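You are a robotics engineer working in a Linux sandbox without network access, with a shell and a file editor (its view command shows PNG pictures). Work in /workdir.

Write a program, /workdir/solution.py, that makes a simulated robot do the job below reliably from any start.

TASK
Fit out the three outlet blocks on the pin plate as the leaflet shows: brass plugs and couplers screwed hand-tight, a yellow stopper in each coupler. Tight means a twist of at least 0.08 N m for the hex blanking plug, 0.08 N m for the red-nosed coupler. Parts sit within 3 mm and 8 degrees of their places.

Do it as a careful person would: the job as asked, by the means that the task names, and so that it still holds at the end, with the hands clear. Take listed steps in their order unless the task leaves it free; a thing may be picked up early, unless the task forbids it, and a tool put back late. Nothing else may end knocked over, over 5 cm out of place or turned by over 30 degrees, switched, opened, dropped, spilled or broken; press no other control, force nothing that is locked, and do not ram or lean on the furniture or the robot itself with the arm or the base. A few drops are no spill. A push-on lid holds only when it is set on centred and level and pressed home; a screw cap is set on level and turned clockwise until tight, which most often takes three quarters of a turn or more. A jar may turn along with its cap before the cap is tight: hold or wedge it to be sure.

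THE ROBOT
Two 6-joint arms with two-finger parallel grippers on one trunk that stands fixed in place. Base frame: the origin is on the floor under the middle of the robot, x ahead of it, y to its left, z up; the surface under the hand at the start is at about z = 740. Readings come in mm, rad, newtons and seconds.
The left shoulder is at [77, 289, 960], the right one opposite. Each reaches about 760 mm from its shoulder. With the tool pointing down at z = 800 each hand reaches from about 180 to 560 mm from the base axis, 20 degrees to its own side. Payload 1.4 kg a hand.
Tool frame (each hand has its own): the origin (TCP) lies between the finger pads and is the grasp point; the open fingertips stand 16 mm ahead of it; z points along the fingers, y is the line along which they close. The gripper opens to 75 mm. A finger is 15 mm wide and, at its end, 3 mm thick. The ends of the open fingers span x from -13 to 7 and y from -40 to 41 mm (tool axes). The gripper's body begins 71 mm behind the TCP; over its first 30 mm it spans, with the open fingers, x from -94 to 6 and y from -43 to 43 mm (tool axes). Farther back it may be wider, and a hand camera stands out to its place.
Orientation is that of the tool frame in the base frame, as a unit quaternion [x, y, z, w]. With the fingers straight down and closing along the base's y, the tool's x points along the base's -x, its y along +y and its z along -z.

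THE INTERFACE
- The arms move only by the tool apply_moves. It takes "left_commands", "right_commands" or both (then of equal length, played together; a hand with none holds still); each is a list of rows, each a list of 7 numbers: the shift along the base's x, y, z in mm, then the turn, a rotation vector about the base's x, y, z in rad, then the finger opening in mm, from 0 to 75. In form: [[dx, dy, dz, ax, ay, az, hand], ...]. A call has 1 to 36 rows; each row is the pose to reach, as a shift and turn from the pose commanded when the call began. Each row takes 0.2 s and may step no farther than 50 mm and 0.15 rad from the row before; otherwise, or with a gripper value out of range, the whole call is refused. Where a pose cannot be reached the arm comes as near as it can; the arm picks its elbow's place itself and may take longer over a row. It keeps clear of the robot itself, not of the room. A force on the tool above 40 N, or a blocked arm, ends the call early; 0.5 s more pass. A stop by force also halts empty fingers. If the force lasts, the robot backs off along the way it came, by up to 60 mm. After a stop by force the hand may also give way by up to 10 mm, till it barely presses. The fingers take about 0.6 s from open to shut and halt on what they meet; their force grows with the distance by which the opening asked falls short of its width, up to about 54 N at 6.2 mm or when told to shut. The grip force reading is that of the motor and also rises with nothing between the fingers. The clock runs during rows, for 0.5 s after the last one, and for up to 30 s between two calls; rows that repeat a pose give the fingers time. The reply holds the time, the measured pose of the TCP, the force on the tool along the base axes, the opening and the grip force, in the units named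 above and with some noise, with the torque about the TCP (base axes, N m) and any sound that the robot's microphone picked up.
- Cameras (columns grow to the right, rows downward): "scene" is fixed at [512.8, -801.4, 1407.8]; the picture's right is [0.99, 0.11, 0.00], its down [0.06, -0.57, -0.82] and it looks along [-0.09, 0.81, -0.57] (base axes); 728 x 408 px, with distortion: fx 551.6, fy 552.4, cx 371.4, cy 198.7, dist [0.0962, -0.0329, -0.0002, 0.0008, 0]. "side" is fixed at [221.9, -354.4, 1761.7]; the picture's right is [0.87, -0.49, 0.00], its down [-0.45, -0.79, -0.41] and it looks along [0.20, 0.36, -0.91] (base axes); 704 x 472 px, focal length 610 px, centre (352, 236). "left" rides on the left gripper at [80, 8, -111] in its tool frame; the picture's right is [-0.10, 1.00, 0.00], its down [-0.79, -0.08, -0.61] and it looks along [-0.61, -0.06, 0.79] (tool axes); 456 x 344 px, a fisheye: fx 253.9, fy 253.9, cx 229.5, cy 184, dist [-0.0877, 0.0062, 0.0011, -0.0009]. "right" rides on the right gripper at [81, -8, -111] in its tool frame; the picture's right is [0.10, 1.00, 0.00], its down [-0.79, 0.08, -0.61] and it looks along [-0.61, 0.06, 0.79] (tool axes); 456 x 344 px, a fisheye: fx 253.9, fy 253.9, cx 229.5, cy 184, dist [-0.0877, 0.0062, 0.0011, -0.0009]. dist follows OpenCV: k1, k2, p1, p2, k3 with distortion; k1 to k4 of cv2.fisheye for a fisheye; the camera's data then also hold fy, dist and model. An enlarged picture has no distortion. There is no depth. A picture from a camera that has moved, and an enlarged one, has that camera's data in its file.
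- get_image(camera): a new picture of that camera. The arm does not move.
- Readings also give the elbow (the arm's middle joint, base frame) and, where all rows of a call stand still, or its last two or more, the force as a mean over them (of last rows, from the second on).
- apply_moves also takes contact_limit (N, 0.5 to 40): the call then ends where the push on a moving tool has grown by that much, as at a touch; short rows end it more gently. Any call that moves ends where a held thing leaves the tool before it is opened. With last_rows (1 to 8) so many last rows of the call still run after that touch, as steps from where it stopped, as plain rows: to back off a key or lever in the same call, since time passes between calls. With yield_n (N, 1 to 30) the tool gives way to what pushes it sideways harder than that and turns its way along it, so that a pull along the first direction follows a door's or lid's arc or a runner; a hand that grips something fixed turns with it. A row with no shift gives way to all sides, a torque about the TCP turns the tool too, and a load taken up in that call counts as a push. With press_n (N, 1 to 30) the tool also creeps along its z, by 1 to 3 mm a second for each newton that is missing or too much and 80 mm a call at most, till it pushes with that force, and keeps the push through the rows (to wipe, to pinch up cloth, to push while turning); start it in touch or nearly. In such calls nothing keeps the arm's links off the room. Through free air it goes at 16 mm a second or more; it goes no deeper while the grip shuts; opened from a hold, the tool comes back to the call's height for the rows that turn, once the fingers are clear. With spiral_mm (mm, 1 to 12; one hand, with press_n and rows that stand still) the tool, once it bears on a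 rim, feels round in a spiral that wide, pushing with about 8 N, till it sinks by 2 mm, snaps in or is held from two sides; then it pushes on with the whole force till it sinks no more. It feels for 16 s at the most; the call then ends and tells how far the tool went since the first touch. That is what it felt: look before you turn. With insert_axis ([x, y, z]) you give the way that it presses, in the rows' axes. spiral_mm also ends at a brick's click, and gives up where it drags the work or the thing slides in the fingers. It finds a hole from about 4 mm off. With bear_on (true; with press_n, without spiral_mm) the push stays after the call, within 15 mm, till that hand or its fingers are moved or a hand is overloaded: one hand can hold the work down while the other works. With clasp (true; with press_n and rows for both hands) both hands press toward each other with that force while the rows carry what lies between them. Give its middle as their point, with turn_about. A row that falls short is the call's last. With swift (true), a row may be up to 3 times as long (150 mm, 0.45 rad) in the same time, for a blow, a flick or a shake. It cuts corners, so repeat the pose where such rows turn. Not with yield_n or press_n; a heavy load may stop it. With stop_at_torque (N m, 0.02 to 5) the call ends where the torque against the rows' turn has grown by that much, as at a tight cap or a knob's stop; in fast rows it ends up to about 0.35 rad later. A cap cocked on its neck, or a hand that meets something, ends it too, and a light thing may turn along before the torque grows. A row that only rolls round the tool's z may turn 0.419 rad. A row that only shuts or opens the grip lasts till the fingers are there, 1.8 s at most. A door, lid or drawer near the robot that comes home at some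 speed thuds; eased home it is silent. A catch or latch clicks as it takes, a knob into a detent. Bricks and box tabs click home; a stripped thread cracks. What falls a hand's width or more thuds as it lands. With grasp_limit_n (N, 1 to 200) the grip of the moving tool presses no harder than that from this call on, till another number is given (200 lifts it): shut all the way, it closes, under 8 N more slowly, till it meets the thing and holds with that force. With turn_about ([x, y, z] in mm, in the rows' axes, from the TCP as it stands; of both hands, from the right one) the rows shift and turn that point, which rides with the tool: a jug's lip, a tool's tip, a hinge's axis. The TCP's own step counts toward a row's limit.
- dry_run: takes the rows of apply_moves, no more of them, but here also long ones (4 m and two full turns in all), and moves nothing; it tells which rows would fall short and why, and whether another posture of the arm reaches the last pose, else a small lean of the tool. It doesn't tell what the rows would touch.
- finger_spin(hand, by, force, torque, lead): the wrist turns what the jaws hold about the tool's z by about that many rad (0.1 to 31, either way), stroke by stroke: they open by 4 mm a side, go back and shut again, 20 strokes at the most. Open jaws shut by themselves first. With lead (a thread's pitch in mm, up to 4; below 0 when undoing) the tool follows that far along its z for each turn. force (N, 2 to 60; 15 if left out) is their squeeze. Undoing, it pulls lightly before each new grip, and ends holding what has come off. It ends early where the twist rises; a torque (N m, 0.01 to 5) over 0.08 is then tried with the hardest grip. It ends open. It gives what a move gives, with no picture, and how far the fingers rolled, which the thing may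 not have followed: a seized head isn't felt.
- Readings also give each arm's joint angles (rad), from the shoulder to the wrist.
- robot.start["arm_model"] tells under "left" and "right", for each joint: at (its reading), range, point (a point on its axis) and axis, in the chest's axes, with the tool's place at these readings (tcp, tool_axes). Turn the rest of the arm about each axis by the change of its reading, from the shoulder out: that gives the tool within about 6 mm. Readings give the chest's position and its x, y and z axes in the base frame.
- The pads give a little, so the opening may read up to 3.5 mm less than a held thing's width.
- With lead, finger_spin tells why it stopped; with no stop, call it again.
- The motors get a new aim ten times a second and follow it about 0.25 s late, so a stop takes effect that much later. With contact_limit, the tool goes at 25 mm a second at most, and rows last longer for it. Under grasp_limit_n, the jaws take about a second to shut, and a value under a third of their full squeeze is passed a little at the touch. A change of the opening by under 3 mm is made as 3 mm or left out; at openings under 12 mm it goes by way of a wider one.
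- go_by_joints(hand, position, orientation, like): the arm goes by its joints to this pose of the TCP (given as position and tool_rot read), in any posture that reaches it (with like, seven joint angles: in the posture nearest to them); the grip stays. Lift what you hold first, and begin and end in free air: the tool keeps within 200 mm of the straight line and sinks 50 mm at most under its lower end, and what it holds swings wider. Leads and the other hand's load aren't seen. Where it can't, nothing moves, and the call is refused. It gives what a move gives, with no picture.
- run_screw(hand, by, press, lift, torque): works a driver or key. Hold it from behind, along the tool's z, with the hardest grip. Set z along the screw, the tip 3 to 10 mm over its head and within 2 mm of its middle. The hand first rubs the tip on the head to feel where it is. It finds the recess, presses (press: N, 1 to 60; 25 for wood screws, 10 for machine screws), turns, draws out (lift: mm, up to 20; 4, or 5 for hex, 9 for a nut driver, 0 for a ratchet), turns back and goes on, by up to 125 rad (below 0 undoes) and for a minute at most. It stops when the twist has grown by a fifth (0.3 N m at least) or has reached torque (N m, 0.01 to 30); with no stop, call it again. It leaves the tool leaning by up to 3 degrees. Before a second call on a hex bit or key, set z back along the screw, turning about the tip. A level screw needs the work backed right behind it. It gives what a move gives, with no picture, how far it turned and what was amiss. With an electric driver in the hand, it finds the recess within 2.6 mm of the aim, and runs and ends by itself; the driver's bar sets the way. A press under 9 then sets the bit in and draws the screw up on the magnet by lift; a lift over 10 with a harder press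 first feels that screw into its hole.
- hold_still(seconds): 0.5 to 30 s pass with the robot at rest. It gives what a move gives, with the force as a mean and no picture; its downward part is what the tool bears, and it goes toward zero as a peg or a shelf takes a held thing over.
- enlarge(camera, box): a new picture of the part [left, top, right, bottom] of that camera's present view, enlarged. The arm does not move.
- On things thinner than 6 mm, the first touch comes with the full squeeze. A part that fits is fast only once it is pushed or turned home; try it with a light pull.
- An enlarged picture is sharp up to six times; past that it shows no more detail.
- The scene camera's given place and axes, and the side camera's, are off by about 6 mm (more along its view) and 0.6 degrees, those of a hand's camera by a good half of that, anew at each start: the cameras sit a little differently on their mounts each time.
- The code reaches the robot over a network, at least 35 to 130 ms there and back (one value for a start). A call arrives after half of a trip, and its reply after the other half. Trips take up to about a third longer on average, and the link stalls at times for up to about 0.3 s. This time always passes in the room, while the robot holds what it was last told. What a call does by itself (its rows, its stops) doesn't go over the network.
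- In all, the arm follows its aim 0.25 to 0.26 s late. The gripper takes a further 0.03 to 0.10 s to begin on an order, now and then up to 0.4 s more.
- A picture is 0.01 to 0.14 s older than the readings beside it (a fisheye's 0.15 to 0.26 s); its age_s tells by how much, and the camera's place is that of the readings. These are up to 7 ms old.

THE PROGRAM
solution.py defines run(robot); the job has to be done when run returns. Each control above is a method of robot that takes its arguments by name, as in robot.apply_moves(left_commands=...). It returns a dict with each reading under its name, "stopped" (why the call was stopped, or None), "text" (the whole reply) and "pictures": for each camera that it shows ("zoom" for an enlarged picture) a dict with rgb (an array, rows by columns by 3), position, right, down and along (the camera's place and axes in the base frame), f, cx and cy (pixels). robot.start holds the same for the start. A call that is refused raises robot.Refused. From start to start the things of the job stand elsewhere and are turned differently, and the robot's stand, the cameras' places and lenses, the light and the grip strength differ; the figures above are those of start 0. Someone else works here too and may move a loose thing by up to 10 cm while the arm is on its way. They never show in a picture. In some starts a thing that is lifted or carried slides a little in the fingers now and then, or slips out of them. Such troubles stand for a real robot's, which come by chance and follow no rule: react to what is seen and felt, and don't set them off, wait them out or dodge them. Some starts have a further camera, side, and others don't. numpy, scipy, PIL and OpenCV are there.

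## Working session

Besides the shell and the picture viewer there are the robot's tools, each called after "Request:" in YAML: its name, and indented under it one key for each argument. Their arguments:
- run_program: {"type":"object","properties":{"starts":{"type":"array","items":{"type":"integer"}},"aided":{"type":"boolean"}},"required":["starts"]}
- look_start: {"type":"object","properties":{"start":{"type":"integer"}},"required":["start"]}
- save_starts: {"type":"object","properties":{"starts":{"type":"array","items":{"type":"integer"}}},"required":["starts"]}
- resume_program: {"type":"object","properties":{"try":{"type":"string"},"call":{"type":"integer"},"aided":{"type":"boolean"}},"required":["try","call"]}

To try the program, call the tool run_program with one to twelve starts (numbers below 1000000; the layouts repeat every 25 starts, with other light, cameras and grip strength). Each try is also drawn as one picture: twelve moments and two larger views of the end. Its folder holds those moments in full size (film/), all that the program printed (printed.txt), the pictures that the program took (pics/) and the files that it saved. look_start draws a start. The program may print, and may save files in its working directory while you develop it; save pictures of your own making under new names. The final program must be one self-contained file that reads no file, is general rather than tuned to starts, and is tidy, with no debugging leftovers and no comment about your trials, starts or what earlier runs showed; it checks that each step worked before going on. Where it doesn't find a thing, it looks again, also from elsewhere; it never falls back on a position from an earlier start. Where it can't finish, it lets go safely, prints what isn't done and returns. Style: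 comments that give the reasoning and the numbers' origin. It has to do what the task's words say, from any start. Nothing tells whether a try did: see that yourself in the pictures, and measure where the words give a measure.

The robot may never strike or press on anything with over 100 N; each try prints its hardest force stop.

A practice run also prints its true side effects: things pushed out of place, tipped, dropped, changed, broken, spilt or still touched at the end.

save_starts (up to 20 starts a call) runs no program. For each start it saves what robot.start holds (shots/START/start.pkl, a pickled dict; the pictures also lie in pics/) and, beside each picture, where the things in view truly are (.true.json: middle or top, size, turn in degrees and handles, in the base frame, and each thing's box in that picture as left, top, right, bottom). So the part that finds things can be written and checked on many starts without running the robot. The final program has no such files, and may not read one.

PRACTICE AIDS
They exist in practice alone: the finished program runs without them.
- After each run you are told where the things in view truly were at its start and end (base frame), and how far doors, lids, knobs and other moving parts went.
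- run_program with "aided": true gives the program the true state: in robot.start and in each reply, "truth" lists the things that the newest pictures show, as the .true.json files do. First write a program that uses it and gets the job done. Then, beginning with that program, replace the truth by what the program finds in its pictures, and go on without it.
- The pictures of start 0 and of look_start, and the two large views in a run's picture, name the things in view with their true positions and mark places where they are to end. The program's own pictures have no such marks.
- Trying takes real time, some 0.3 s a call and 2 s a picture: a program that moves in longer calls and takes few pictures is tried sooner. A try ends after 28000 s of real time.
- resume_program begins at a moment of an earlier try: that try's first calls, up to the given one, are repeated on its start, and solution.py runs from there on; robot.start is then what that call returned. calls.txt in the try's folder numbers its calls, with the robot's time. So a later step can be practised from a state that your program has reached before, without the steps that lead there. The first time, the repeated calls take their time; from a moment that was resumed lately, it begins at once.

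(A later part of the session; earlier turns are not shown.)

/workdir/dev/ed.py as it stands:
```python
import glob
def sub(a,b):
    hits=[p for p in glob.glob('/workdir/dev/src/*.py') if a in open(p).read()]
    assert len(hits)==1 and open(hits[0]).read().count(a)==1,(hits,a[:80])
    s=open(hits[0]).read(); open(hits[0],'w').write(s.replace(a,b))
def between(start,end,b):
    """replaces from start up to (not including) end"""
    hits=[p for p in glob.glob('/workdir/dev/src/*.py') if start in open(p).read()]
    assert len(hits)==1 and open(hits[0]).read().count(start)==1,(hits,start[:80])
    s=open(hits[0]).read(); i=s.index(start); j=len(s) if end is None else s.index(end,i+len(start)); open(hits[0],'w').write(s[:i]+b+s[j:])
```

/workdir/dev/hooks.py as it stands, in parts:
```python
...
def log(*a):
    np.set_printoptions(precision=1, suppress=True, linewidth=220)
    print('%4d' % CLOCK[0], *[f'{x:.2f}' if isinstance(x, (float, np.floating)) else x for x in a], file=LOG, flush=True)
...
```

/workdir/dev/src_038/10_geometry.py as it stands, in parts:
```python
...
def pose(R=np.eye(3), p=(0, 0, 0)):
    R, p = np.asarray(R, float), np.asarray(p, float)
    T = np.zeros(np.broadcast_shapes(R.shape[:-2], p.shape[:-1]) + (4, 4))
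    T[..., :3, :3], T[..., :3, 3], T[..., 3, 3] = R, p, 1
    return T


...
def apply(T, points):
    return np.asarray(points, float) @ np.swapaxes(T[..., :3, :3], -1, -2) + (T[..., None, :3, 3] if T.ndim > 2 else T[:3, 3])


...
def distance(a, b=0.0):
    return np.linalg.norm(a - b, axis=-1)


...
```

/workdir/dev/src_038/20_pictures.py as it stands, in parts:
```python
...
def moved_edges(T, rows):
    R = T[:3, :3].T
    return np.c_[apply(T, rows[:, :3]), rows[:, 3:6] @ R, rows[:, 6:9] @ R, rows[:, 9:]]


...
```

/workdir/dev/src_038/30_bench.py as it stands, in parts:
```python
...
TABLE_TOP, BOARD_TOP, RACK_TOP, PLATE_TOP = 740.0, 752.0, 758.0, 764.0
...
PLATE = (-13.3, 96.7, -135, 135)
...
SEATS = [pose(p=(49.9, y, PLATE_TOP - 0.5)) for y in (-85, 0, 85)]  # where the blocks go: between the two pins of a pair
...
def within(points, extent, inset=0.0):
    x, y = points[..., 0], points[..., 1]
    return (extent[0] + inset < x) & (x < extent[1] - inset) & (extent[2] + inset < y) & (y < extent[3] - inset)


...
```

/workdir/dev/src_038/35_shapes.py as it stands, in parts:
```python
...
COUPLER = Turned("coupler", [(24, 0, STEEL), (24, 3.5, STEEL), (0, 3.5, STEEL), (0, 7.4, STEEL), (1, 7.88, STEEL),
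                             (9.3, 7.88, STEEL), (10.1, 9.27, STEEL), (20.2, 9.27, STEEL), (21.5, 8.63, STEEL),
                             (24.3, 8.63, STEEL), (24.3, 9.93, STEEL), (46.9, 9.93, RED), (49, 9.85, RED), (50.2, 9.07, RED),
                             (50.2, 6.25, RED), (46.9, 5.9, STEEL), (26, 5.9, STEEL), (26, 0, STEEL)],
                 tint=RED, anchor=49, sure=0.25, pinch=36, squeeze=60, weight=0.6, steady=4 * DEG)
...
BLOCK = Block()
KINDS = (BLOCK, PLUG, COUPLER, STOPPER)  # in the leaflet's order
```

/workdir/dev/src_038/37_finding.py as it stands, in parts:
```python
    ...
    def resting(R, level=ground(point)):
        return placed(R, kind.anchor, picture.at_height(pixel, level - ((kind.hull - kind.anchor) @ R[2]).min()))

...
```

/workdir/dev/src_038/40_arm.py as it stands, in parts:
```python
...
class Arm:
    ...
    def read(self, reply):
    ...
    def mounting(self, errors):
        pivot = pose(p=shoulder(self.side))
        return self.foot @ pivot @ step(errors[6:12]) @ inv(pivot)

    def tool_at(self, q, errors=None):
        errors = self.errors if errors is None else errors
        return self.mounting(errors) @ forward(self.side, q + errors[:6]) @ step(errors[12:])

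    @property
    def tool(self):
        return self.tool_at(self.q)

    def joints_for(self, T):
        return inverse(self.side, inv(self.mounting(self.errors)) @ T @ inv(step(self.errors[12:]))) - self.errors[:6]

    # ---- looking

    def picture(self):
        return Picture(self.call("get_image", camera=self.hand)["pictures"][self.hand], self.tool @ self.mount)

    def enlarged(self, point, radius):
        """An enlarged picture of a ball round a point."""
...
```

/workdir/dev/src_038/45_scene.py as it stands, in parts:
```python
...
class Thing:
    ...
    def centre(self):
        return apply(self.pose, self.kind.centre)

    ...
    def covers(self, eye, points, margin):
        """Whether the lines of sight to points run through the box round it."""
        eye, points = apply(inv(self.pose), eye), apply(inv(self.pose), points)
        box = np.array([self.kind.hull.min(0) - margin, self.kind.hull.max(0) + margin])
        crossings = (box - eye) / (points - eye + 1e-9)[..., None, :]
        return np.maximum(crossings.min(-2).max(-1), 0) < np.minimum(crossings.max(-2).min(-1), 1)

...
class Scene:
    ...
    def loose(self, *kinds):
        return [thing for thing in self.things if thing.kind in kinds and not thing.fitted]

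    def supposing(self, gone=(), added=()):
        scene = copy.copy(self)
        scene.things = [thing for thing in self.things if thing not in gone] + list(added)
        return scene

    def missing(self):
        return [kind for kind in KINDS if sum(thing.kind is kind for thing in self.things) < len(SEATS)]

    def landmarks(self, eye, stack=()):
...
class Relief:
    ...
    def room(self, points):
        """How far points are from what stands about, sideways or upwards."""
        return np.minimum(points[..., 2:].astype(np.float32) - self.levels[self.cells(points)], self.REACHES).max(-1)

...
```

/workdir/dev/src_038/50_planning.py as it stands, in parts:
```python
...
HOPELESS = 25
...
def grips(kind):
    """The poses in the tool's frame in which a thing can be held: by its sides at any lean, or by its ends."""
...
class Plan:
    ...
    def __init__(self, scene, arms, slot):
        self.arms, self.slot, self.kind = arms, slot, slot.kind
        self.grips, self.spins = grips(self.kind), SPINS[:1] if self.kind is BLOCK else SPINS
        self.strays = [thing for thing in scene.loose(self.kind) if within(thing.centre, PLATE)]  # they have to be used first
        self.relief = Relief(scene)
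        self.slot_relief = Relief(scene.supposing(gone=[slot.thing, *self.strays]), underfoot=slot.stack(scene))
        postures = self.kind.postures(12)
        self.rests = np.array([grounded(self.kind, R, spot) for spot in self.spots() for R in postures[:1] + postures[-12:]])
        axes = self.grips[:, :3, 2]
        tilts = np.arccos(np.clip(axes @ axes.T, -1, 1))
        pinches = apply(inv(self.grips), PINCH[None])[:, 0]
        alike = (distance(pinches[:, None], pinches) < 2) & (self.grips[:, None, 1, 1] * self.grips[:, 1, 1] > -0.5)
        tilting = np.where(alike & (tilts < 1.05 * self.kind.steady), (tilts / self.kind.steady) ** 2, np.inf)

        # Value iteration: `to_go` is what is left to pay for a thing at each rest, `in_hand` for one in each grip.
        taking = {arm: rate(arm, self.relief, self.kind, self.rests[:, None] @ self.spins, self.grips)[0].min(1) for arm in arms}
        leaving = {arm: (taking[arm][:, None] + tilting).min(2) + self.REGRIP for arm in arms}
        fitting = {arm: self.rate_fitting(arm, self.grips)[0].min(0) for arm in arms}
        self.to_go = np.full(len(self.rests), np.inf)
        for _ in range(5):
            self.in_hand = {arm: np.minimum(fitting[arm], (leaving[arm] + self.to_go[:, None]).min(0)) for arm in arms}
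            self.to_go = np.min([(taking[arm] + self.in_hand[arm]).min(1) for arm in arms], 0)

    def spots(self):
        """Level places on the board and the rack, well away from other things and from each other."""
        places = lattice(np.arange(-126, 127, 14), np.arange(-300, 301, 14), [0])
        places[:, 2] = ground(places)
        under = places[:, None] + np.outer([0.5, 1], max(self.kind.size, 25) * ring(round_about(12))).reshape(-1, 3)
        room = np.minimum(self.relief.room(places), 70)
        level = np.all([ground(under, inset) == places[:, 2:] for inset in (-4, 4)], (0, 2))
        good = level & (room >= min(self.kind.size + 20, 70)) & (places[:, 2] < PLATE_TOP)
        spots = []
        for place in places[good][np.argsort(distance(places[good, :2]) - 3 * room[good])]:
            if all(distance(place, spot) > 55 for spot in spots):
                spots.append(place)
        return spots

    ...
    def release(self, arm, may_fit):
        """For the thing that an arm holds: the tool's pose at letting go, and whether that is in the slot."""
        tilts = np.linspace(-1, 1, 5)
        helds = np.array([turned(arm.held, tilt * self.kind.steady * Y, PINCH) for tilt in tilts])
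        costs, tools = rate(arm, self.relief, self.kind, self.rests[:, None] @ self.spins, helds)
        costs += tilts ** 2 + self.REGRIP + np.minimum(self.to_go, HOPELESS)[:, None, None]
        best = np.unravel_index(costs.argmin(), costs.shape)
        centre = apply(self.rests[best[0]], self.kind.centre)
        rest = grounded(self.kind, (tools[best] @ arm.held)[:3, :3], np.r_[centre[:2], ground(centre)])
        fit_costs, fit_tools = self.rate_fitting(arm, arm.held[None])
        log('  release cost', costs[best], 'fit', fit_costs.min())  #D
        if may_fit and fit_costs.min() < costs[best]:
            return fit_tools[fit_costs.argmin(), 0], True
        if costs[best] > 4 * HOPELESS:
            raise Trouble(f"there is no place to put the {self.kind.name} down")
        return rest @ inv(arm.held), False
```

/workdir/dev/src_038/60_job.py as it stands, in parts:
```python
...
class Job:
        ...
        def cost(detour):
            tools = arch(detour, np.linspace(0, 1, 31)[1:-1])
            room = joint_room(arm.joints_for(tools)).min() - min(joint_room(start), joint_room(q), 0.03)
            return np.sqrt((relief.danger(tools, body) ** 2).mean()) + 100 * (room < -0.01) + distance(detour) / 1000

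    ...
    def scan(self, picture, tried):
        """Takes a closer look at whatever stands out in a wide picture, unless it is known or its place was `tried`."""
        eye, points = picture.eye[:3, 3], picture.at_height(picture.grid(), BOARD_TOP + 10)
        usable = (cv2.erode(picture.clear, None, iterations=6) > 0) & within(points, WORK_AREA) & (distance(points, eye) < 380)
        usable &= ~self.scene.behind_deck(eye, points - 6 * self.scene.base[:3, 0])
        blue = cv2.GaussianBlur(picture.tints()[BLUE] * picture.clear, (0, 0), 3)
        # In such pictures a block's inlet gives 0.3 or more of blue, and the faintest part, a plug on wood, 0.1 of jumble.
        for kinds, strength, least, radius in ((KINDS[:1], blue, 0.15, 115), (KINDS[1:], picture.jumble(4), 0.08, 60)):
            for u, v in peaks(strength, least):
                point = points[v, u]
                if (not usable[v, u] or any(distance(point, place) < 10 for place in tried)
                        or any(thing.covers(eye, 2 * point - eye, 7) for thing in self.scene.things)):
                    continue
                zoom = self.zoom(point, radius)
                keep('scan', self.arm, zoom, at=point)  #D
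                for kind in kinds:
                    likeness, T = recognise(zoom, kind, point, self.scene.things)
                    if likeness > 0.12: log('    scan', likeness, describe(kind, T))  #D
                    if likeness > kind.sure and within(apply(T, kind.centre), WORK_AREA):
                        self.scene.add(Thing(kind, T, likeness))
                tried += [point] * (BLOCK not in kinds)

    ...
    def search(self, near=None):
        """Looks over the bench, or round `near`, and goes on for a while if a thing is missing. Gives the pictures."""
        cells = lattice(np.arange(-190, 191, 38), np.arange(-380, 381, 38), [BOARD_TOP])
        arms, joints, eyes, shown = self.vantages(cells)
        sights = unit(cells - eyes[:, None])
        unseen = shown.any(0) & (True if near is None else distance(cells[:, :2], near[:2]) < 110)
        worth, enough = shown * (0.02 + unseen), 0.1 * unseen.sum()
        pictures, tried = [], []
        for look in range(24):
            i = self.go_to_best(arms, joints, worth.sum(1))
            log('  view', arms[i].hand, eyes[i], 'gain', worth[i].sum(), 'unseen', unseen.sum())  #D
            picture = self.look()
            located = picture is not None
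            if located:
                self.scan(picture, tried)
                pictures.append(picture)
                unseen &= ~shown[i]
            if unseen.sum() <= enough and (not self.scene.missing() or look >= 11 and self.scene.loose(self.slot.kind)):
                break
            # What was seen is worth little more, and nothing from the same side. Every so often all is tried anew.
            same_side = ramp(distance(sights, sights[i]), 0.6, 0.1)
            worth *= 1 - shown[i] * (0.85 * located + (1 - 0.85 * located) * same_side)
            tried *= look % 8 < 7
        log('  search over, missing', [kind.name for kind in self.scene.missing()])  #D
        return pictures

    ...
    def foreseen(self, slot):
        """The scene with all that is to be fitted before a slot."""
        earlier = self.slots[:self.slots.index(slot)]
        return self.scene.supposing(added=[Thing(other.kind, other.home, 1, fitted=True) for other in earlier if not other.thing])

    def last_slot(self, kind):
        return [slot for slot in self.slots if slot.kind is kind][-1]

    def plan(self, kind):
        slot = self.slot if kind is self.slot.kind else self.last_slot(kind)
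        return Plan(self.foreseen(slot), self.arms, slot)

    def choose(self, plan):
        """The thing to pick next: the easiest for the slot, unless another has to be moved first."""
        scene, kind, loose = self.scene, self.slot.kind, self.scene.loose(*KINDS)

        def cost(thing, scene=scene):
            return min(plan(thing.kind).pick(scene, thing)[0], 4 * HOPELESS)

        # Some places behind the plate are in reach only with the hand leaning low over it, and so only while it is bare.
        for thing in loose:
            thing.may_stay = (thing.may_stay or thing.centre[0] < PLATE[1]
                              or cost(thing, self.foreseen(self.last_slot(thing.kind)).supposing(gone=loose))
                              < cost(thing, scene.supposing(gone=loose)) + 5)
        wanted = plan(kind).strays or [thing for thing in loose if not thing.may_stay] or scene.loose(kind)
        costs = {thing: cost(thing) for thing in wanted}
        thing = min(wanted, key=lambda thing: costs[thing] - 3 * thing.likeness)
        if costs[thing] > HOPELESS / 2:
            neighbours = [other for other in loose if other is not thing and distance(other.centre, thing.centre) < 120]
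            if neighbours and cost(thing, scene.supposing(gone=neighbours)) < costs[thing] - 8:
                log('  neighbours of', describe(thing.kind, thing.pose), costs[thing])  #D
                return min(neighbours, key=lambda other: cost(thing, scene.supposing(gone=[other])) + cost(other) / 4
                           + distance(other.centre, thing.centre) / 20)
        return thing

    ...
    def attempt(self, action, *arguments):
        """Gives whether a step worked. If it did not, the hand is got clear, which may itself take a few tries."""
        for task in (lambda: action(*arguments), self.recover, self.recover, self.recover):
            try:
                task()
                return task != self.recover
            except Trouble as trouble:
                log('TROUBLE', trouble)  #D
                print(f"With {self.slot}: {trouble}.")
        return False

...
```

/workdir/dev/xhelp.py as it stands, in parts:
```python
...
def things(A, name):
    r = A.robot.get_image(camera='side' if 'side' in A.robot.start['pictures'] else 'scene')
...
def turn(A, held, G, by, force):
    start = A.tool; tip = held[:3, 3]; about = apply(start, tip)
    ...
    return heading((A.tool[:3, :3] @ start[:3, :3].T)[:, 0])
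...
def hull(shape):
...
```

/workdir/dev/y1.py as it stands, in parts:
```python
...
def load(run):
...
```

```bash
cd /workdir && grep -e 'coupler at \[ *-1[5-9]' -e 'TRUE NEW' -e SLOT -e deck runs/038_start94/log.txt | head -32 | sed -e 's/  */ /g' -e 's/np.float64//g' | cut -c1-230; python3 - <<'EOF'
import sys; sys.argv=['x','none']
exec(open('/workdir/dev/y1.py').read())
last=None
for d in load('/workdir/runs/038_start94'):
    for t in d['truth']:
        if t['name'][:3]=='red' and t['centre'][0]<200 and (t['centre'],t['tilt'])!=last: last=(t['centre'],t['tilt']); print(int(d['t']),t['centre'],t['yaw'],t['tilt'],end=' | ')
EOF
```

```text
 18 scan 0.49 coupler at [-163.5 -296.6 756.2] tilt 106 dir -150 | true coupler off [-0.5 -0.6 -0.8] yaw -53 tilt 107
 82 deck 133 0.82 moved 10.20 base [-344.8 -27.4 0. ] yaw -0.00
 82 have 0.49 coupler at [-163.5 -296.6 756.2] tilt 106 dir -150 | true coupler off [-0.5 -0.6 -0.8] yaw -53 tilt 107
 82 SLOT 0 the block of the left outlet
 142 SLOT 1 the block of the middle outlet
 187 SLOT 2 the block of the right outlet
 237 SLOT 3 the plug of the left outlet
 421 SLOT 4 the plug of the middle outlet
 596 SLOT 5 the plug of the right outlet
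 763 SLOT 6 the coupler of the left outlet
1065 SLOT 7 the coupler of the middle outlet
1090 TRUE NEW PLACE coupler [-182. -264. 750.] tilt 88
1366 SLOT 8 the coupler of the right outlet
1366 pick right cost 12.06 coupler at [-163.5 -296.6 756.2] tilt 106 dir -150 | true coupler off [ 19.5 -34.6 7.2] yaw 119 tilt 89 yaw 30 lean -9 cant 0 pinch [-0. 0. 10.4] axis [0.9 0. 0.4]
1387 scan 0.17 coupler at [-184.6 -262.2 748.4] tilt 88 dir -153 | true coupler off [-1.6 -0.2 -0.6] yaw 119 tilt 89
1387 scan 0.16 coupler at [-184.3 -262. 749.3] tilt 89 dir -151 | true coupler off [-1.3 -0. 0.3] yaw 119 tilt 89
1395 scan 0.16 coupler at [-185.8 -261. 751.3] tilt 88 dir -143 | true coupler off [-2.8 1. 2.3] yaw 119 tilt 89
1411 scan 0.44 coupler at [-184.7 -262.4 748.3] tilt 88 dir -152 | true coupler off [-1.7 -0.4 -0.7] yaw 119 tilt 89
1411 neighbours of coupler at [-184.7 -262.4 748.3] tilt 88 dir -152 | true coupler off [-1.7 -0.4 -0.7] yaw 119 tilt 89 100
1455 pick right cost 60.44 coupler at [-184.7 -262.4 748.3] tilt 88 dir -152 | true coupler off [-1.7 -0.4 -0.7] yaw 119 tilt 89 yaw 28 lean -27 cant 0 pinch [-0. 0. 10.4] axis [0.9 0. 0.4]
1475 scan 0.37 coupler at [-183.8 -262. 749.2] tilt 90 dir -153 | true coupler off [-0.8 -0. 0.2] yaw 119 tilt 89
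1475 pick right cost 96.80 coupler at [-183.8 -262. 749.2] tilt 90 dir -153 | true coupler off [-0.8 -0. 0.2] yaw 119 tilt 89 yaw 27 lean -25 cant -15 pinch [-0. 0. 10.4] axis [0.9 0. 0.4]
1483 scan 0.43 coupler at [-184.2 -262.8 749.1] tilt 88 dir -152 | true coupler off [-1.2 -0.8 0.1] yaw 119 tilt 89
1493 pick left cost 156.26 coupler at [-184.2 -262.8 749.1] tilt 88 dir -152 | true coupler off [-1.2 -0.8 0.1] yaw 119 tilt 89 yaw 28 lean -17 cant 0 pinch [ 0. -0. 10.9] axis [1. 0. 0.3]
1553 scan 0.43 coupler at [-184.3 -264.4 748. ] tilt 88 dir -152 | true coupler off [-1.3 -2.4 -1. ] yaw 119 tilt 89
1553 pick left cost 180.09 coupler at [-184.3 -264.4 748. ] tilt 88 dir -152 | true coupler off [-1.3 -2.4 -1. ] yaw 119 tilt 89 yaw 28 lean -27 cant 0 pinch [ 0. 0. 21.4] axis [0.9 0. 0.4]
1563 scan 0.32 coupler at [-183.8 -263. 748.9] tilt 88 dir -152 | true coupler off [-0.8 -1. -0.1] yaw 119 tilt 89
1570 pick left cost 140.04 coupler at [-183.8 -263. 748.9] tilt 88 dir -152 | true coupler off [-0.8 -1. -0.1] yaw 119 tilt 89 yaw 28 lean -27 cant 0 pinch [ 0. 0. 21.4] axis [0.9 0. 0.4]
1570 SLOT 8 the coupler of the right outlet
1605 scan 0.47 coupler at [-184.7 -262.3 748.3] tilt 88 dir -151 | true coupler off [-1.7 -0.3 -0.7] yaw 119 tilt 89
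1605 pick left cost 63.55 coupler at [-184.7 -262.3 748.3] tilt 88 dir -151 | true coupler off [-1.7 -0.3 -0.7] yaw 119 tilt 89 yaw 29 lean -27 cant 0 pinch [-0. 0. 10.4] axis [0.9 0. 0.4]
1616 scan 0.42 coupler at [-184.5 -262.2 748.7] tilt 87 dir -150 | true coupler off [-1.5 -0.2 -0.3] yaw 119 tilt 89
6 [182.0, -261.0, 757.0] -53.0 107 | 130 [182.0, -261.0, 757.0] -53.0 106 | 421 [182.0, -261.0, 756.0] -53.0 106 | 596 [181.0, -261.0, 756.0] -52.0 106 | 1065 [180.0, -260.0, 756.0] -52.0 105 | 1095 [162.0, -227.0, 749.0] 119.0 89 | 
```

```bash
cd /workdir && cat dev/src/30_bench.py dev/src/35_shapes.py | cut -c1-170
```

```text
# ---------------------------------------------------------------- the bench
# All work is done in the board's frame: the origin is under the middle of the green board, x points from the plate's
# yellow stripe across the plate, z is the height over the floor. The sizes were measured in enlarged pictures.

TABLE_TOP, BOARD_TOP, RACK_TOP, PLATE_TOP = 740.0, 752.0, 758.0, 764.0
BOARD = (-150, 150, -330, 330)  # x from, x to, y from, y to
RACK = (-115, 115, -310, -150)
PLATE = (-13.3, 96.7, -135, 135)
STRIPE = (-11.1, -2.1, -130, 130)
RACK_HOLES = [(np.array([x, y, RACK_TOP]), radius) for x, radius in ((-85, 6.3), (0, 8.75), (85, 8.5))
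              for y in (-175, -230, -285)]
SEATS = [pose(p=(49.9, y, PLATE_TOP - 0.5)) for y in (-85, 0, 85)]  # where the blocks go: between the two pins of a pair

GREEN, WOOD, PALE_WOOD, SLATE, PAINT, METAL, HOLLOW = shade(
    [[135, 148, 118], [205, 155, 90], [225, 185, 125], [72, 78, 84], [235, 195, 50], [200, 195, 185], [45, 42, 38]])


def within(points, extent, inset=0.0):
    x, y = points[..., 0], points[..., 1]
    return (extent[0] + inset < x) & (x < extent[1] - inset) & (extent[2] + inset < y) & (y < extent[3] - inset)


def by_hole(points, margin):
    return np.any([distance(points[..., :2], centre[:2]) < radius + margin for centre, radius in RACK_HOLES], 0)


def ground(points, inset=0.0):
    """The bench's height under points. `inset` draws its steps back."""
    on_rack = within(points, RACK, inset)
    if on_rack.any():
        on_rack &= ~by_hole(points, inset)
    return np.select([within(points, PLATE, inset), on_rack, within(points, BOARD, inset)],
                     [PLATE_TOP, RACK_TOP, BOARD_TOP], TABLE_TOP)


def slab_edges(extent, low, high, eye, spacing, colour_step, rounding=(0, 0)):
    """A slab's outline: the lower edge of the sides that face the eye, else the upper. Rounding draws them in."""
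    x0, x1, y0, y1 = extent
    corners = np.array([[x0, y0, 0], [x1, y0, 0], [x1, y1, 0], [x0, y1, 0]], float)
    rows = []
    for a, b in zip(corners, np.roll(corners, -1, 0)):
        outwards = np.cross(unit(b - a), Z)
        z, inset = (low, rounding[0]) if (eye - a) @ outwards > 0 else (high, rounding[1])
        side = line_edges(a + z * Z, b + z * Z, outwards, spacing, colour_step)
        normal = unit(np.cross(b - a, eye - side[0, :3]))
        side[:, :3] -= inset * normal * np.sign(normal @ outwards)
        rows.append(side)
    return np.concatenate(rows)


def bench_edges(eye):
    rows = [slab_edges(BOARD, TABLE_TOP, BOARD_TOP, eye, 8, WOOD - GREEN),
            slab_edges(RACK, BOARD_TOP, RACK_TOP, eye, 6, GREEN - PALE_WOOD, (0.5, -0.2)),
            slab_edges(PLATE, BOARD_TOP, PLATE_TOP, eye, 5, GREEN - SLATE, (1.2, 0.45)),
            slab_edges(STRIPE, PLATE_TOP + 0.2, PLATE_TOP + 0.2, eye, 4, SLATE - PAINT)]
    for centre, radius in RACK_HOLES:
        # Only the near rim of a hole borders on the green below it; the far one borders on its wall.
        rim = circle_edges(centre, radius, 14, PALE_WOOD - GREEN + 0.5)
        rows.append(rim[rim[:, 6:9] @ unit(eye - centre) > 0])
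    return np.concatenate(rows)


def yellowness(shades):
    return np.minimum(shades[..., 0], shades[..., 1]) - shades[..., 2]


def board_guesses(picture):
    """Poses of the board, in the picture's frame, that put its stripe on a long yellow streak with slate beside it."""
    blur = cv2.GaussianBlur(picture.shades, (0, 0), 6)
    streaks = (yellowness(picture.shades) > yellowness(blur) + 0.25) & (picture.clear > 0)
    count, labels, stats, _ = cv2.connectedComponentsWithStats(streaks.astype(np.uint8))
    for label in 1 + np.argsort(-stats[1:, cv2.CC_STAT_AREA])[:4]:
        points = picture.at_height(np.argwhere(labels == label)[:, ::-1], PLATE_TOP)
        middle = points.mean(0)
        along = np.linalg.svd(points - middle, full_matrices=False)[2][0]
        length = np.ptp(points @ along)
        if not 80 < length < 340:
            continue
        middle = middle + along * (np.max((points - middle) @ along) - length / 2)
        inwards = min((np.cross(along, Z), np.cross(Z, along)),
                      key=lambda way: np.median(sample(picture.shades, picture.project(points + 25 * way))))
        spare = max(0, STRIPE[3] - length / 2)
        for slide in np.unique([-spare, 0, spare]):
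            yield pose(rot(heading(inwards) * Z), (middle + slide * along) * [1, 1, 0]) @ pose(p=-np.mean(STRIPE[:2]) * X)


# ---------------------------------------------------------------- the kinds of things
# A thing's frame has its origin in the middle of the underside and z up as it is fitted. The sizes were measured in
# enlarged pictures.

RED_STEP = np.array([-0.1, 1.0, 0.8])  # in shade, from the red plastic to wood, green, metal or the dark fingers


class Turned:
    """A turned part. Rows of `profile` hold a height, a radius and the tint from there on, from the bottom's middle
    to the top's; `flats` (height from, height to, width) mills a hexagon on it.

    `tint` is the colour that gives it away, `anchor` the height of that, and `sure` the likeness (see `likeness`) that
    tells it from other things. It is gripped at the height `pinch` with `squeeze` N and weighs `weight` N. Let go at a
    tilt of up to `steady`, about half of that at which it tips over, it settles.
    """

    def __init__(self, name, profile, tint, anchor, sure, pinch, squeeze, weight, steady, flats=(0, 0, 0)):
        self.name, self.tint, self.anchor, self.sure, self.flats = name, tint, anchor * Z, sure, flats
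        self.pinch, self.squeeze, self.weight, self.steady = pinch * Z, squeeze, weight, steady
        heights, radii, tints = np.array(profile, float).T
        self.length, self.radius = heights.max(), radii.max()
        self.width, self.centre = flats[2] or 2 * self.radius, self.length / 2 * Z
        self.size = np.hypot(self.length / 2, self.radius)
        self.core = np.linspace(self.radius, self.length - self.radius, 5)[:, None] * Z
        self.section = np.zeros((int(10 * self.length) + 21, int(10 * self.radius) + 11), np.uint8)  # 0.1 mm a pixel
        cv2.fillPoly(self.section, [np.round(10 * np.c_[radii, heights + 1]).astype(np.int32)], 1)
        self.section = cv2.erode(self.section, np.ones((5, 5), np.uint8))

        angles = round_about(48)
        mesh = np.minimum(radii[:, None], self.milled(heights[:, None], angles))[..., None] * ring(angles)
        mesh += heights[:, None, None] * Z
        around, up = np.roll(mesh, -1, 1) - mesh, np.diff(mesh, axis=0)
        normals = unit(np.cross(around[:-1] + around[1:], up))
        tints = np.broadcast_to(tints[:-1, None, None], normals.shape)
        # Every edge of the mesh: a point, its direction, and the normals, tints and inward ways of its two faces.
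        rings = [mesh[1:-1] + around[1:-1] / 2, unit(around[1:-1]), normals[:-1], normals[1:],
                 tints[:-1], tints[1:], -unit(up[:-1]), unit(up[1:])]
        rows, marks = [np.concatenate(rings, -1).reshape(-1, 24)], []
        for i, span in enumerate(distance(up[:, 0])):
            count = int(span / 1.2) if heights[i] != heights[i + 1] else 0
            for share in (np.arange(count) + 0.5) / max(count, 1):
                rows.append(np.concatenate([mesh[i] + share * up[i], unit(up[i]), np.roll(normals[i], 1, 0), normals[i],
                                            tints[i], tints[i], -unit(np.roll(around[i], 1, 0)), unit(around[i])], -1))
            count = round(span / 3.5)
            for share in (np.arange(count) + 0.5) / max(count, 1):
                marks.append(np.concatenate([mesh[i] + share * up[i], normals[i], tints[i, :, :1]], -1)[1::3])
        self.mesh = np.concatenate(rows).reshape(-1, 8, 3).transpose(1, 0, 2)
        self.skin = np.concatenate(marks)
        self.hull = np.concatenate([mesh[1:-1, ::4].reshape(-1, 3), self.skin[:, :3]])

    def milled(self, heights, angles):
        low, high, width = self.flats
        return np.where((low < heights) & (heights <= high), width / 2 / np.cos(wrap(angles, np.pi / 3)), np.inf)

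    def hides(self, points, eye):
        ray = points[:, None] + unit(eye - points)[:, None] * np.geomspace(0.5, 30, 12)[:, None]
        radii, heights = distance(ray[..., :2]), ray[..., 2]
        solid = sample(self.section, 10 * np.stack([radii, heights + 1], -1), cv2.INTER_NEAREST, cv2.BORDER_CONSTANT)
        return ((solid > 0) & (radii < self.milled(heights, heading(ray)) - 0.2)).any(1)

    def outline(self, eye):
        points, along, normal_a, normal_b, tint_a, tint_b, into_a, into_b = self.mesh
        a, b = (normal_a * (eye - points)).sum(1) > 0, (normal_b * (eye - points)).sum(1) > 0
        red_a, red_b = tint_a[:, 0] == RED, tint_b[:, 0] == RED
        # A bend shows as a change of light or of what is mirrored, but hardly on the dark red plastic.
        bend = ~red_a & ~red_b & ((normal_a * normal_b).sum(1) < 0.85)
        shown = np.flatnonzero((a != b) | (a & b & (bend | (tint_a[:, 0] != tint_b[:, 0]))))
        shown = shown[~self.hides(points[shown], eye)]
        from_a = (a & ~(b & red_b))[shown, None]
        return np.c_[points[shown], along[shown], -np.where(from_a, into_a[shown], into_b[shown]),
                     np.where(from_a, red_a[shown, None], red_b[shown, None]) * RED_STEP]

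    def marks(self, eye):
        """Points of the surface that show from `eye`, and their tints."""
        facing = (self.skin[:, 3:6] * unit(eye - self.skin[:, :3])).sum(1)
        skin = self.skin[facing > np.where(self.skin[:, 6] == BLUE, 0.75, 0.25)]  # at a slant the thread's glint hides the blue
        skin = skin[~self.hides(skin[:, :3], eye)]
        return skin[:, :3], skin[:, 6].astype(int)

    def above(self, height):
        """The same part as it shows when all up to a height is hidden."""
        part = copy.copy(self)
        part.mesh, part.skin = self.mesh[:, self.mesh[0, :, 2] > height], self.skin[self.skin[:, 2] > height]
        return part

    def postures(self, count):
        """The turns in which it can rest: upright, on its head, and lying in `count` directions."""
        standing = rot(np.arange(0, 60, 15 if self.flats[2] else 60)[:, None] * DEG * Z)
        return [*standing, *(standing @ rot(np.pi * X)), *(rot(round_about(count)[:, None] * Z) @ rot(np.pi / 2 * Y))]


PLUG = Turned("plug", [(0, 0, BRASS), (0, 6.65, BRASS), (1.1, 8.17, BRASS), (3.1, 8.17, BLUE), (7, 8.17, BRASS),
                       (10.4, 8.17, BRASS), (10.41, 9.25, BRASS), (11.3, 11, BRASS), (21, 11, BRASS), (22, 9.25, BRASS),
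                       (22, 0, BRASS)], flats=(10.4, 22, 19),
              tint=BRASS, anchor=12, sure=0.23, pinch=18, squeeze=25, weight=0.4, steady=15 * DEG)
COUPLER = Turned("coupler", [(24, 0, STEEL), (24, 3.5, STEEL), (0, 3.5, STEEL), (0, 7.4, STEEL), (1, 7.88, STEEL),
                             (9.3, 7.88, STEEL), (10.1, 9.27, STEEL), (20.2, 9.27, STEEL), (21.5, 8.63, STEEL),
                             (24.3, 8.63, STEEL), (24.3, 9.93, STEEL), (46.9, 9.93, RED), (49, 9.85, RED), (50.2, 9.07, RED),
                             (50.2, 6.25, RED), (46.9, 5.9, STEEL), (26, 5.9, STEEL), (26, 0, STEEL)],
                 tint=RED, anchor=49, sure=0.25, pinch=36, squeeze=60, weight=0.6, steady=4 * DEG)
STOPPER = Turned("stopper", [(0, 0, YELLOW), (0, 4.9, YELLOW), (0.55, 5.5, YELLOW), (8, 5.5, YELLOW), (8, 9, YELLOW),
                             (18, 9, YELLOW), (19, 8, YELLOW), (19, 0, YELLOW)],
                 tint=YELLOW, anchor=13, sure=0.42, pinch=16.5, squeeze=20, weight=0.0, steady=10 * DEG)


class Block:
    """An outlet block: its inlet points to -x."""

    HALF, HEIGHT = np.array([38.5, 25.64]), 26.0
    PORTS = np.array([[-20.1, 0, HEIGHT], [20.1, 0, HEIGHT]])
    HOLES = lattice([-31.75, 31.75], [-19.08, 19.08], [HEIGHT])
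    name, tint, width, length, radius, size = "block", BLUE, 2 * HALF[1], HEIGHT, HALF[1], 56
    sure, squeeze, weight, steady = 0.45, 60, 2.6, 3 * DEG
    core = lattice(np.arange(-42, 20, 10), [0], [13])
    anchor, centre, pinch = np.array([-61.0, 0, 16]), np.array([-12.0, 0, 13]), np.array([-3.0, 0, 11])

    def __init__(self):
        self.collar = ring(round_about(16)) @ rot(np.pi / 2 * Y).T
        self.hull = np.concatenate([lattice(np.linspace(-1, 1, 9), np.linspace(-1, 1, 7), [0, 1]) * [*self.HALF, self.HEIGHT],
                                    *(11 * self.collar + [x, 0, 13] for x in (-50, -62.5))])

    def outline(self, eye):
        """The chamfers mirror one thing or another, so only the holes' far sides and the far edges are used."""
        (x, y), top = self.HALF, self.HEIGHT
        rows = [circle_edges(hole, 2.5, 16, METAL - HOLLOW) for hole in self.HOLES]
        for port in self.PORTS:
            bore = circle_edges(port - 1.1 * Z, 7.77, 40, METAL - HOLLOW)
            rows.append(bore[bore[:, 6:9] @ unit(eye - port) < 0.6])
        box = slab_edges((-x, x, -y, y), top - 0.5, top - 0.5, eye, 2, np.zeros(3))
        rows.append(box[((eye - box[:, :3]) * box[:, 6:9]).sum(1) < -3])
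        return np.concatenate(rows)

    def marks(self, eye):
        collar = 10 * self.collar[self.collar @ unit(eye - self.anchor) > 0.1] + [-61, 0, 13]
        top = lattice([-22, 0, 22], [-18, 18], [self.HEIGHT])
        return np.r_[collar, top], np.r_[[BLUE] * len(collar), [STEEL] * len(top)].astype(int)

    def above(self, _):
        return self

    def postures(self, count):
        return list(rot(round_about(count)[:, None] * Z))


def grown(kind, by):
    return kind.hull + by * unit(kind.hull - kind.centre)


BLOCK = Block()
KINDS = (BLOCK, PLUG, COUPLER, STOPPER)  # in the leaflet's order
```

```bash
cd /workdir && cat > /tmp/e.py <<'EOF'
exec(open('/workdir/dev/ed.py').read())
sub('''                if (not usable[v, u] or any(distance(point, place) < 10 for place in tried)
                        or any(thing.covers(eye, 2 * point - eye, 7) for thing in self.scene.things)):
                    continue''','''                # A poor likeness may be a piece of something else, such as the port of a block that has been missed.
                known = [thing for thing in self.scene.things if thing.likeness > 0.4 and thing.kind in (BLOCK, *kinds)]
                if (not usable[v, u] or any(distance(point, place) < 10 for place in tried)
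                        or any(thing.covers(eye, 2 * point - eye, 7) for thing in known)):
                    continue''')
sub('''        good = level & (room >= min(self.kind.size + 20, 70)) & (places[:, 2] < PLATE_TOP)
''','''        good = level & (places[:, 2] < PLATE_TOP)
        good &= room >= min(self.kind.size + 20, room[good].max())
''')
sub('''        axes = self.grips[:, :3, 2]
''','''        room = self.relief.room(apply(self.rests, self.kind.hull[::3])).min(1)
        self.resting = self.REGRIP + 12 * np.exp(-room / 3)
        axes = self.grips[:, :3, 2]
''')
sub('''.min(2) + self.REGRIP for arm in arms}''','''.min(2) + self.resting[:, None] for arm in arms}''')
sub('''costs += tilts ** 2 + self.REGRIP + np.minimum(self.to_go, HOPELESS)[:, None, None]''','''costs += tilts ** 2 + (self.resting + np.minimum(self.to_go, HOPELESS))[:, None, None]''')
EOF
python3 /tmp/e.py; sed -n 1,60p dev/src/10_geometry.py; cat dev/p1.py; dev/lg.sh 038_start95 1690 1700 locate | tail -3;  dev/lg.sh 038_start93 1840 1861 locate | tail -4
```

```text
import copy
import functools

import cv2
import numpy as np
from scipy.spatial.transform import Rotation

# ---------------------------------------------------------------- geometry
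# Lengths are in mm and angles in rad. Poses are 4x4 matrices; functions that take them also take stacks of them.

DEG = np.pi / 180
X, Y, Z = np.eye(3)


def unit(v):
    return v / (np.linalg.norm(v, axis=-1, keepdims=True) + 1e-12)


def rot(vector):
    vector = np.asarray(vector, float)
    if vector.ndim == 1:
        return cv2.Rodrigues(vector)[0]
    return Rotation.from_rotvec(vector.reshape(-1, 3)).as_matrix().reshape(vector.shape + (3,))


def rotvec(R):
    return Rotation.from_matrix(R).as_rotvec()


def pose(R=np.eye(3), p=(0, 0, 0)):
    R, p = np.asarray(R, float), np.asarray(p, float)
    T = np.zeros(np.broadcast_shapes(R.shape[:-2], p.shape[:-1]) + (4, 4))
    T[..., :3, :3], T[..., :3, 3], T[..., 3, 3] = R, p, 1
    return T


def inv(T):
    R = np.swapaxes(T[..., :3, :3], -1, -2)
    return pose(R, -(R @ T[..., :3, 3:])[..., 0])


def apply(T, points):
    return np.asarray(points, float) @ np.swapaxes(T[..., :3, :3], -1, -2) + (T[..., None, :3, 3] if T.ndim > 2 else T[:3, 3])


def shifted(T, by):
    return pose(p=by) @ T


def turned(T, vector, about):
    """T turned by a rotation vector about a point."""
    R = rot(vector)
    return pose(R, about - R @ about) @ T


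def placed(R, own, point):
    """The pose with the turn R that puts the body's point `own` on `point`."""
    return pose(R, point - R @ own)


exec(open('/workdir/dev/lib.py').read()); import os,time; os.chdir('/tmp'); exec(open('/workdir/dev/hooks.py').read())
K={'twin':BLOCK,'hex ':PLUG,'red-':COUPLER,'yell':STOPPER}
def world(s):
    B=board_of(s); robot=Still(s); arms=[Arm(robot,h) for h in SIDE]; S=Scene(); S.base=pose(p=-B)
    for A in arms: A.foot=S.base
    for t in truth(s):
        c=np.array(t['centre'])-B; k=K.get(t['name'][:4])
        if k:
            Ts=[placed(rot(t['yaw']*DEG*Z)@rot(sg*t['tilt']*DEG*X),k.centre,c) for sg in ((1,-1) if os.environ.get('SG') else (-1,1))]
            def miss(T): P=apply(T,k.hull); return round(abs((P[:,2]-ground(P,1)).min())/3)
            S.things.append(Thing(k,min(Ts,key=miss),.5))
        elif 'leaflet' in t['name']:
            S.leaflet=pose(rot((t['yaw']+90)*DEG*Z),c*[1,1,0]+[0,0,740])@pose(p=(-96.5,0,0)); S.leaflet_half=230
    if S.leaflet_half>1e4: S.leaflet=pose(p=(228,-30,740)); S.leaflet_half=230
    return S,arms
YAW0={BLOCK:0,PLUG:0,COUPLER:0,STOPPER:0}; TILT={BLOCK:X,PLUG:Y,COUPLER:Y,STOPPER:Y}
def simulate(s,verbose=True):
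    S,arms=world(s); out=[]; job=Job(Still(s)); job.arms,job.scene=arms,S; t0=time.time()
    short=lambda T: angles(T).replace('yaw ','').replace('lean ','').replace(' cant -0','').replace(' cant 0','')
    for slot in job.slots:
        job.slot=slot; steps=[]
        if not S.loose(slot.kind): out.append(slot.kind.name+' missing'); continue
        for n in range(12):
            plan=functools.cache(job.plan); th=job.choose(plan); kind=th.kind
            c,A,tool,held=plan(kind).pick(S,th); steps.append('%s%.0f'%(kind.name[0],c)); S.things.remove(th)
            if c>HOPELESS: print('     HOPELESS',c,describe(kind,th.pose)); break
            A.held=held; tool2,fit=plan(kind).release(A,kind is slot.kind)
            if verbose or c>12 or kind is not slot.kind: print('     %.1f'%c,describe(kind,th.pose),'w%d %s[%s]->%s[%s]'%(grip_width(kind,held),A.hand[0],short(tool),'SLOT' if fit else np.round((tool2@held)[:2,3]).astype(int),short(tool2)))
            new=Thing(kind,tool2@held if fit else levelled(kind,tool2@held),.5,fit); new.may_stay=True; S.things.append(new)
            if fit: slot.thing=new; break
        out.append('-'.join(steps))
    print(s,board_of(s)[:2],' '.join(out),'%ds'%(time.time()-t0),flush=True)
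if __name__=='__main__':
    for s in sys.argv[2:]: simulate(int(s),sys.argv[1]=='v')
1697 SLOT 10 the stopper of the middle outlet
1697 pick left cost 54.09 stopper at [-12.4 -54.6 771.4] tilt 85 dir -180 | true plug off [-42.4 30.4 -20.6] yaw -30 tilt 0 yaw 177 lean -24 cant -30 pinch [0. 0. 15.2] axis [-0.9 0. -0.5]
1697 TROUBLE a stopper seems to leave no room for the fingers
1846 SLOT 9 the stopper of the left outlet
1846 pick left cost 9.74 stopper at [-2.4 127.4 773.] tilt 87 dir 178 | true plug off [-33.4 42.4 -19.] yaw -16 tilt 0 yaw 88 lean -15 cant 3 pinch [0. 0. 9.5] axis [0. 1. 0.]
1861 again [np.float64(0.21), np.float64(0.21)] stopper at [-4. 118.6 773.6] tilt 90 dir -180 | true plug off [-35. 33.6 -18.4] yaw -16 tilt 0 moved [-1.5 -8.8 0.6]
1861 TROUBLE a stopper is no longer where it was
```

```bash
cd /workdir && cat > /tmp/e.py <<'EOF'
exec(open('/workdir/dev/ed.py').read())
between('''        # Some places behind the plate are in reach''','''        costs = {thing: cost(thing)''','''        # Some places behind the plate are in reach only with the hand leaning low over it, and so only while it is bare.
        for thing in loose:
            thing.may_stay = (thing.may_stay or thing.centre[0] < PLATE[1]
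                              or cost(thing, self.foreseen(self.last_slot(thing.kind)).supposing(gone=loose))
                              < cost(thing, scene.supposing(gone=loose)) + 5)
        # A coupler that leans over the board's edge may slide off it and roll out of reach.
        urgent = [thing for thing in loose if not thing.may_stay
                  or thing.kind is COUPLER and 0.15 < abs(thing.pose[2, 2]) < 0.8 and cost(thing) < 0.6 * HOPELESS]
        wanted = plan(kind).strays or urgent or scene.loose(kind)
''')
sub('''    def missing(self):
        return [kind for kind in KINDS if sum(thing.kind is kind for thing in self.things) < len(SEATS)]
''','''    def surplus(self, kind):
        return sum(thing.kind is kind for thing in self.things) - len(SEATS)

    def missing(self):
        return [kind for kind in KINDS if self.surplus(kind) < 0]

    def weed(self):
        """A thing too many that seems to lie on the plate is its stripe or a pin."""
        for thing in sorted(self.loose(*KINDS), key=lambda thing: thing.likeness):
            if within(thing.centre, PLATE, -10) and self.surplus(thing.kind) > 0:
                self.things.remove(thing)
''')
sub('''        log('  search over, missing',''','''        self.scene.weed()
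        log('  search over, missing',''')
sub('''            except Trouble as trouble:
                log('TROUBLE', trouble)  #D
''','''            except (Trouble, ValueError) as trouble:  # the latter from a fit or a plan that had nothing to work on
                log('TROUBLE', trouble, '' if isinstance(trouble, Trouble) else 'CRASH ' + __import__('traceback').format_exc())  #D
''')
EOF
python3 /tmp/e.py; (timeout 560 python3 dev/p1.py q 0 1 3 4 7 23 > /tmp/a.txt 2>&1 &  timeout 560 python3 dev/p1.py q 9 12 18 19 21 > /tmp/b.txt 2>&1; wait); cat /tmp/a.txt /tmp/b.txt | sed 's/  */ /g' | cut -c1-200
```

```text
 7.5 coupler at [ 156. -204. 760.] tilt 118 dir -4 w19 r[-4 12]->[ -71 -140][120 40]
0 [395. 35.] c7-b0 b0 b3-b0 p1 p0 p0 c3-c1 c4-c1 c9-c4-c1 s1 s1 s2 95s
 4.4 coupler at [ 148. -110. 762.] tilt 90 dir 125 w19 l[-55 45]->[-56 162][105 -45]
 5.2 coupler at [ 86. -346. 756.] tilt 69 dir 76 w19 r[76 -4]->[ 56 -202][75 65]
1 [395. 135.] c4-c5-b0 b0 b0 p0 p0 p1 c1 c1 c5-c1 s0 s0 s1 58s
 7.1 coupler at [-162. -286. 757.] tilt 109 dir 139 w19 r[-41 4]->[ -84 -143][-90 -15]
3 [395. -65.] c7-b0 b1 b3-b0 p0 p0 p0 c4-c1 c7-c4-c1 c7-c4-c1 s1 s1 s1 105s
 8.1 coupler at [ 163. -127. 757.] tilt 110 dir 17 w19 r[17 25]->[ -56 -227][90 45]
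 8.6 coupler at [ 162. -323. 758.] tilt 111 dir 20 w19 r[20 29]->[-71 -28][120 50]
4 [445. -65.] c8-c9-b0 b2 b3-b0 p1 p0 p1 c6-c3 c5-c2 c5-c1 s1 s1 s2 62s
 7.5 coupler at [ 156. -123. 760.] tilt 118 dir 4 w19 r[4 12]->[ -55 -222][-60 40]
7 [395. -15.] c7-b0 b1 b1 p1 p0 p8-p3-p0 c3-c1 c4-c1 c8-c4-c1 s0 s1 s0 81s
 8.1 coupler at [168. -21. 755.] tilt 102 dir -34 w19 l[-34 28]->[-111 252][60 40]
23 [395. 85.] c8-b0 b0 b0 p1 p1 p0 c4-c1 c5-c1 c9-c4-c1 s0 s1 s1 58s
 4.9 coupler at [ 164. -333. 756.] tilt 68 dir 166 w19 r[-14 38]->[ -56 -202][120 -30]
 7.1 coupler at [182. -70. 750.] tilt 90 dir 128 w19 l[-52 45]->[-70 148][90 -45]
9 [445. 35.] c5-c7-b0 b0 b0 p3-p0 p2 p0 c1 c2 c10-c5-c2 s1 s1 s1 77s
 3.9 coupler at [ 149. -344. 756.] tilt 67 dir 94 w19 r[-86 42]->[ -42 -188][-90 -25]
 8.7 coupler at [ 162. -242. 757.] tilt 109 dir -41 w19 r[-41 16]->[-71 -28][120 35]
12 [395. -65.] c4-c9-b0 b1 b3-b0 p0 p0 p2 c2 c4-c1 c4-c1 s1 s0 s0 75s
 10.5 coupler at [ 160. -286. 758.] tilt 113 dir -11 w19 r[-11 27]->[-84 -31][90 50]
18 [445. 85.] c11-b0 b0 b3-b1 p0 p3-p0 p7-p4-p1 c4-c1 c9-c5-c2 c12-c7-c4 s0 s2 s5-s1 93s
 0.9 stopper at [-134. -230. 761.] tilt 0 dir 180 w18 r[0 -0]->[ 42 -244][-60 -0]
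 12.6 coupler at [-163. -296. 757.] tilt 107 dir -143 w19 r[33 -27 cant -14]->[ -29 -266][-60 -43]
19 [345. 35.] b0 b0 b1 p1 p0 p1 c7-c1 c7-c4-c1 s1-c13-c4-c1 s1 s1 s0 152s
 3.8 coupler at [169. 2. 755.] tilt 71 dir 164 w19 r[-16 36]->[ -56 -202][120 -35]
21 [395. -65.] c4-b0 b1 b3-b0 p0 p0 p4 c2 c5-c1 c9-c4-c1 s1 s1 s1 56s
```

```bash
cd /workdir && cat > /tmp/e.py <<'EOF'
exec(open('/workdir/dev/ed.py').read())
between('''        # Some places behind the plate are in reach''','''        costs = {thing: cost(thing)''','''        # Some things cannot wait for their turn. A coupler that leans over the board's edge may slide off and roll out of
        # reach; some places behind the plate are in reach only with the hand low over it, and so only while it is bare.
        for thing in loose:
            if not thing.may_stay:
                now = cost(thing, scene.supposing(gone=loose)) if thing.precarious or thing.centre[0] > PLATE[1] else np.inf
                thing.may_stay = now > 0.7 * HOPELESS or not thing.precarious and (
                    cost(thing, self.foreseen(self.last_slot(thing.kind)).supposing(gone=loose)) < now + 5)
        wanted = plan(kind).strays or [thing for thing in loose if not thing.may_stay] or scene.loose(kind)
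''')
sub('''    def outline(self, eye):
        return moved_edges(self.pose''','''    @property
    def precarious(self):
        return self.kind is COUPLER and 0.15 < abs(self.pose[2, 2]) < 0.8

    def outline(self, eye):
        return moved_edges(self.pose''')
EOF
python3 /tmp/e.py; (timeout 560 python3 dev/p1.py v 19 > /tmp/a.txt 2>&1 &  timeout 560 python3 dev/p1.py q 9 10 24 > /tmp/b.txt 2>&1; wait); cat /tmp/a.txt /tmp/b.txt | sed 's/  */ /g' | cut -c1-200
```

```text
 0.9 stopper at [-134. -230. 761.] tilt 0 dir 180 w18 r[0 -0]->[ 42 -244][-60 -0]
 12.6 coupler at [-163. -296. 757.] tilt 107 dir -143 w19 r[33 -27 cant -14]->[ -29 -266][-60 -43]
 0.3 block at [ 73. 287. 765.] tilt 0 dir 0 w51 l[0 10]->SLOT[0 10]
 0.3 block at [ 73. 200. 765.] tilt 0 dir 0 w51 l[0 10]->SLOT[0 10]
 0.5 block at [-129. 14. 765.] tilt 0 dir -2 w51 r[-2 5]->SLOT[0 5]
 1.1 plug at [175. -67. 751.] tilt 0 dir 52 w19 l[-38 30]->SLOT[15 30]
 0.4 plug at [ 180. -228. 751.] tilt 0 dir -77 w19 r[13 25]->SLOT[120 25]
 0.5 plug at [ 105. -340. 751.] tilt 0 dir 147 w19 r[-78 10]->SLOT[120 10]
 4.0 coupler at [ -42. -244. 767.9] tilt 90 dir 120 w19 l[-60 45]->[ 56 246][105 -45]
 0.6 coupler at [ 56. 246. 777.1] tilt 0 dir -165 w19 l[-60 30]->SLOT[60 30]
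 7.0 coupler at [ 131. -164. 761.] tilt 89 dir -105 w19 r[75 44]->[ -42 -244][-75 -45]
 1.1 coupler at [ -42. -244. 783.1] tilt 0 dir 15 w19 r[60 15]->SLOT[90 15]
 7.0 coupler at [ 126. -111. 762.] tilt 91 dir 28 w19 r[28 9]->[ -55 -222][-60 10]
 4.1 coupler at [ -42. -244. 767.9] tilt 90 dir -60 w19 r[-60 -30]->[-84 50][90 60]
 0.9 coupler at [-84. 50. 777.1] tilt 0 dir 180 w19 r[45 5]->SLOT[75 5]
 0.7 stopper at [-136. -76. 761.] tilt 0 dir -149 w18 l[-14 -0]->SLOT[75 -0]
 0.6 stopper at [ 42. -244. 767.5] tilt 0 dir 30 w18 r[15 15]->SLOT[45 15]
 0.3 stopper at [ -85. -285. 761.] tilt 0 dir -90 w18 r[90 10]->SLOT[-30 10]
19 [345. 35.] s1-c13-b0 b0 b1 p1 p0 p1 c4-c1 c7-c1 c7-c4-c1 s1 s1 s0 102s
 4.9 coupler at [ 164. -333. 756.] tilt 68 dir 166 w19 r[-14 38]->[ -56 -202][120 -30]
 7.1 coupler at [182. -70. 750.] tilt 90 dir 128 w19 l[-52 45]->[-70 148][90 -45]
9 [445. 35.] c5-c7-b0 b0 b0 p3-p0 p2 p0 c1 c2 c10-c5-c2 s1 s1 s1 67s
 10.1 coupler at [186. -47. 749.] tilt 89 dir -66 w19 l[-66 41]->[ -55 -166][-60 40]
 14.7 coupler at [185. -98. 749.] tilt 89 dir -100 w50 l[-10 45 cant -1]->[-99 72][-30 -0]
10 [445. 135.] c10-c15-b0 b0 b2 p2 p3-p0 p8-p3-p0 c4-c1 c4-c1 c9-c2 s0 s0 s1 72s
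 14.5 coupler at [-165. -238. 749.] tilt 89 dir 91 w50 r[1 -15 cant 1]->[-97 98][-30 0]
24 [345. -15.] b0 b0 b3-b0 p0 p0 p0 c2 c5-c1 c15-c4-c1 s0 s0 s0 63s
```

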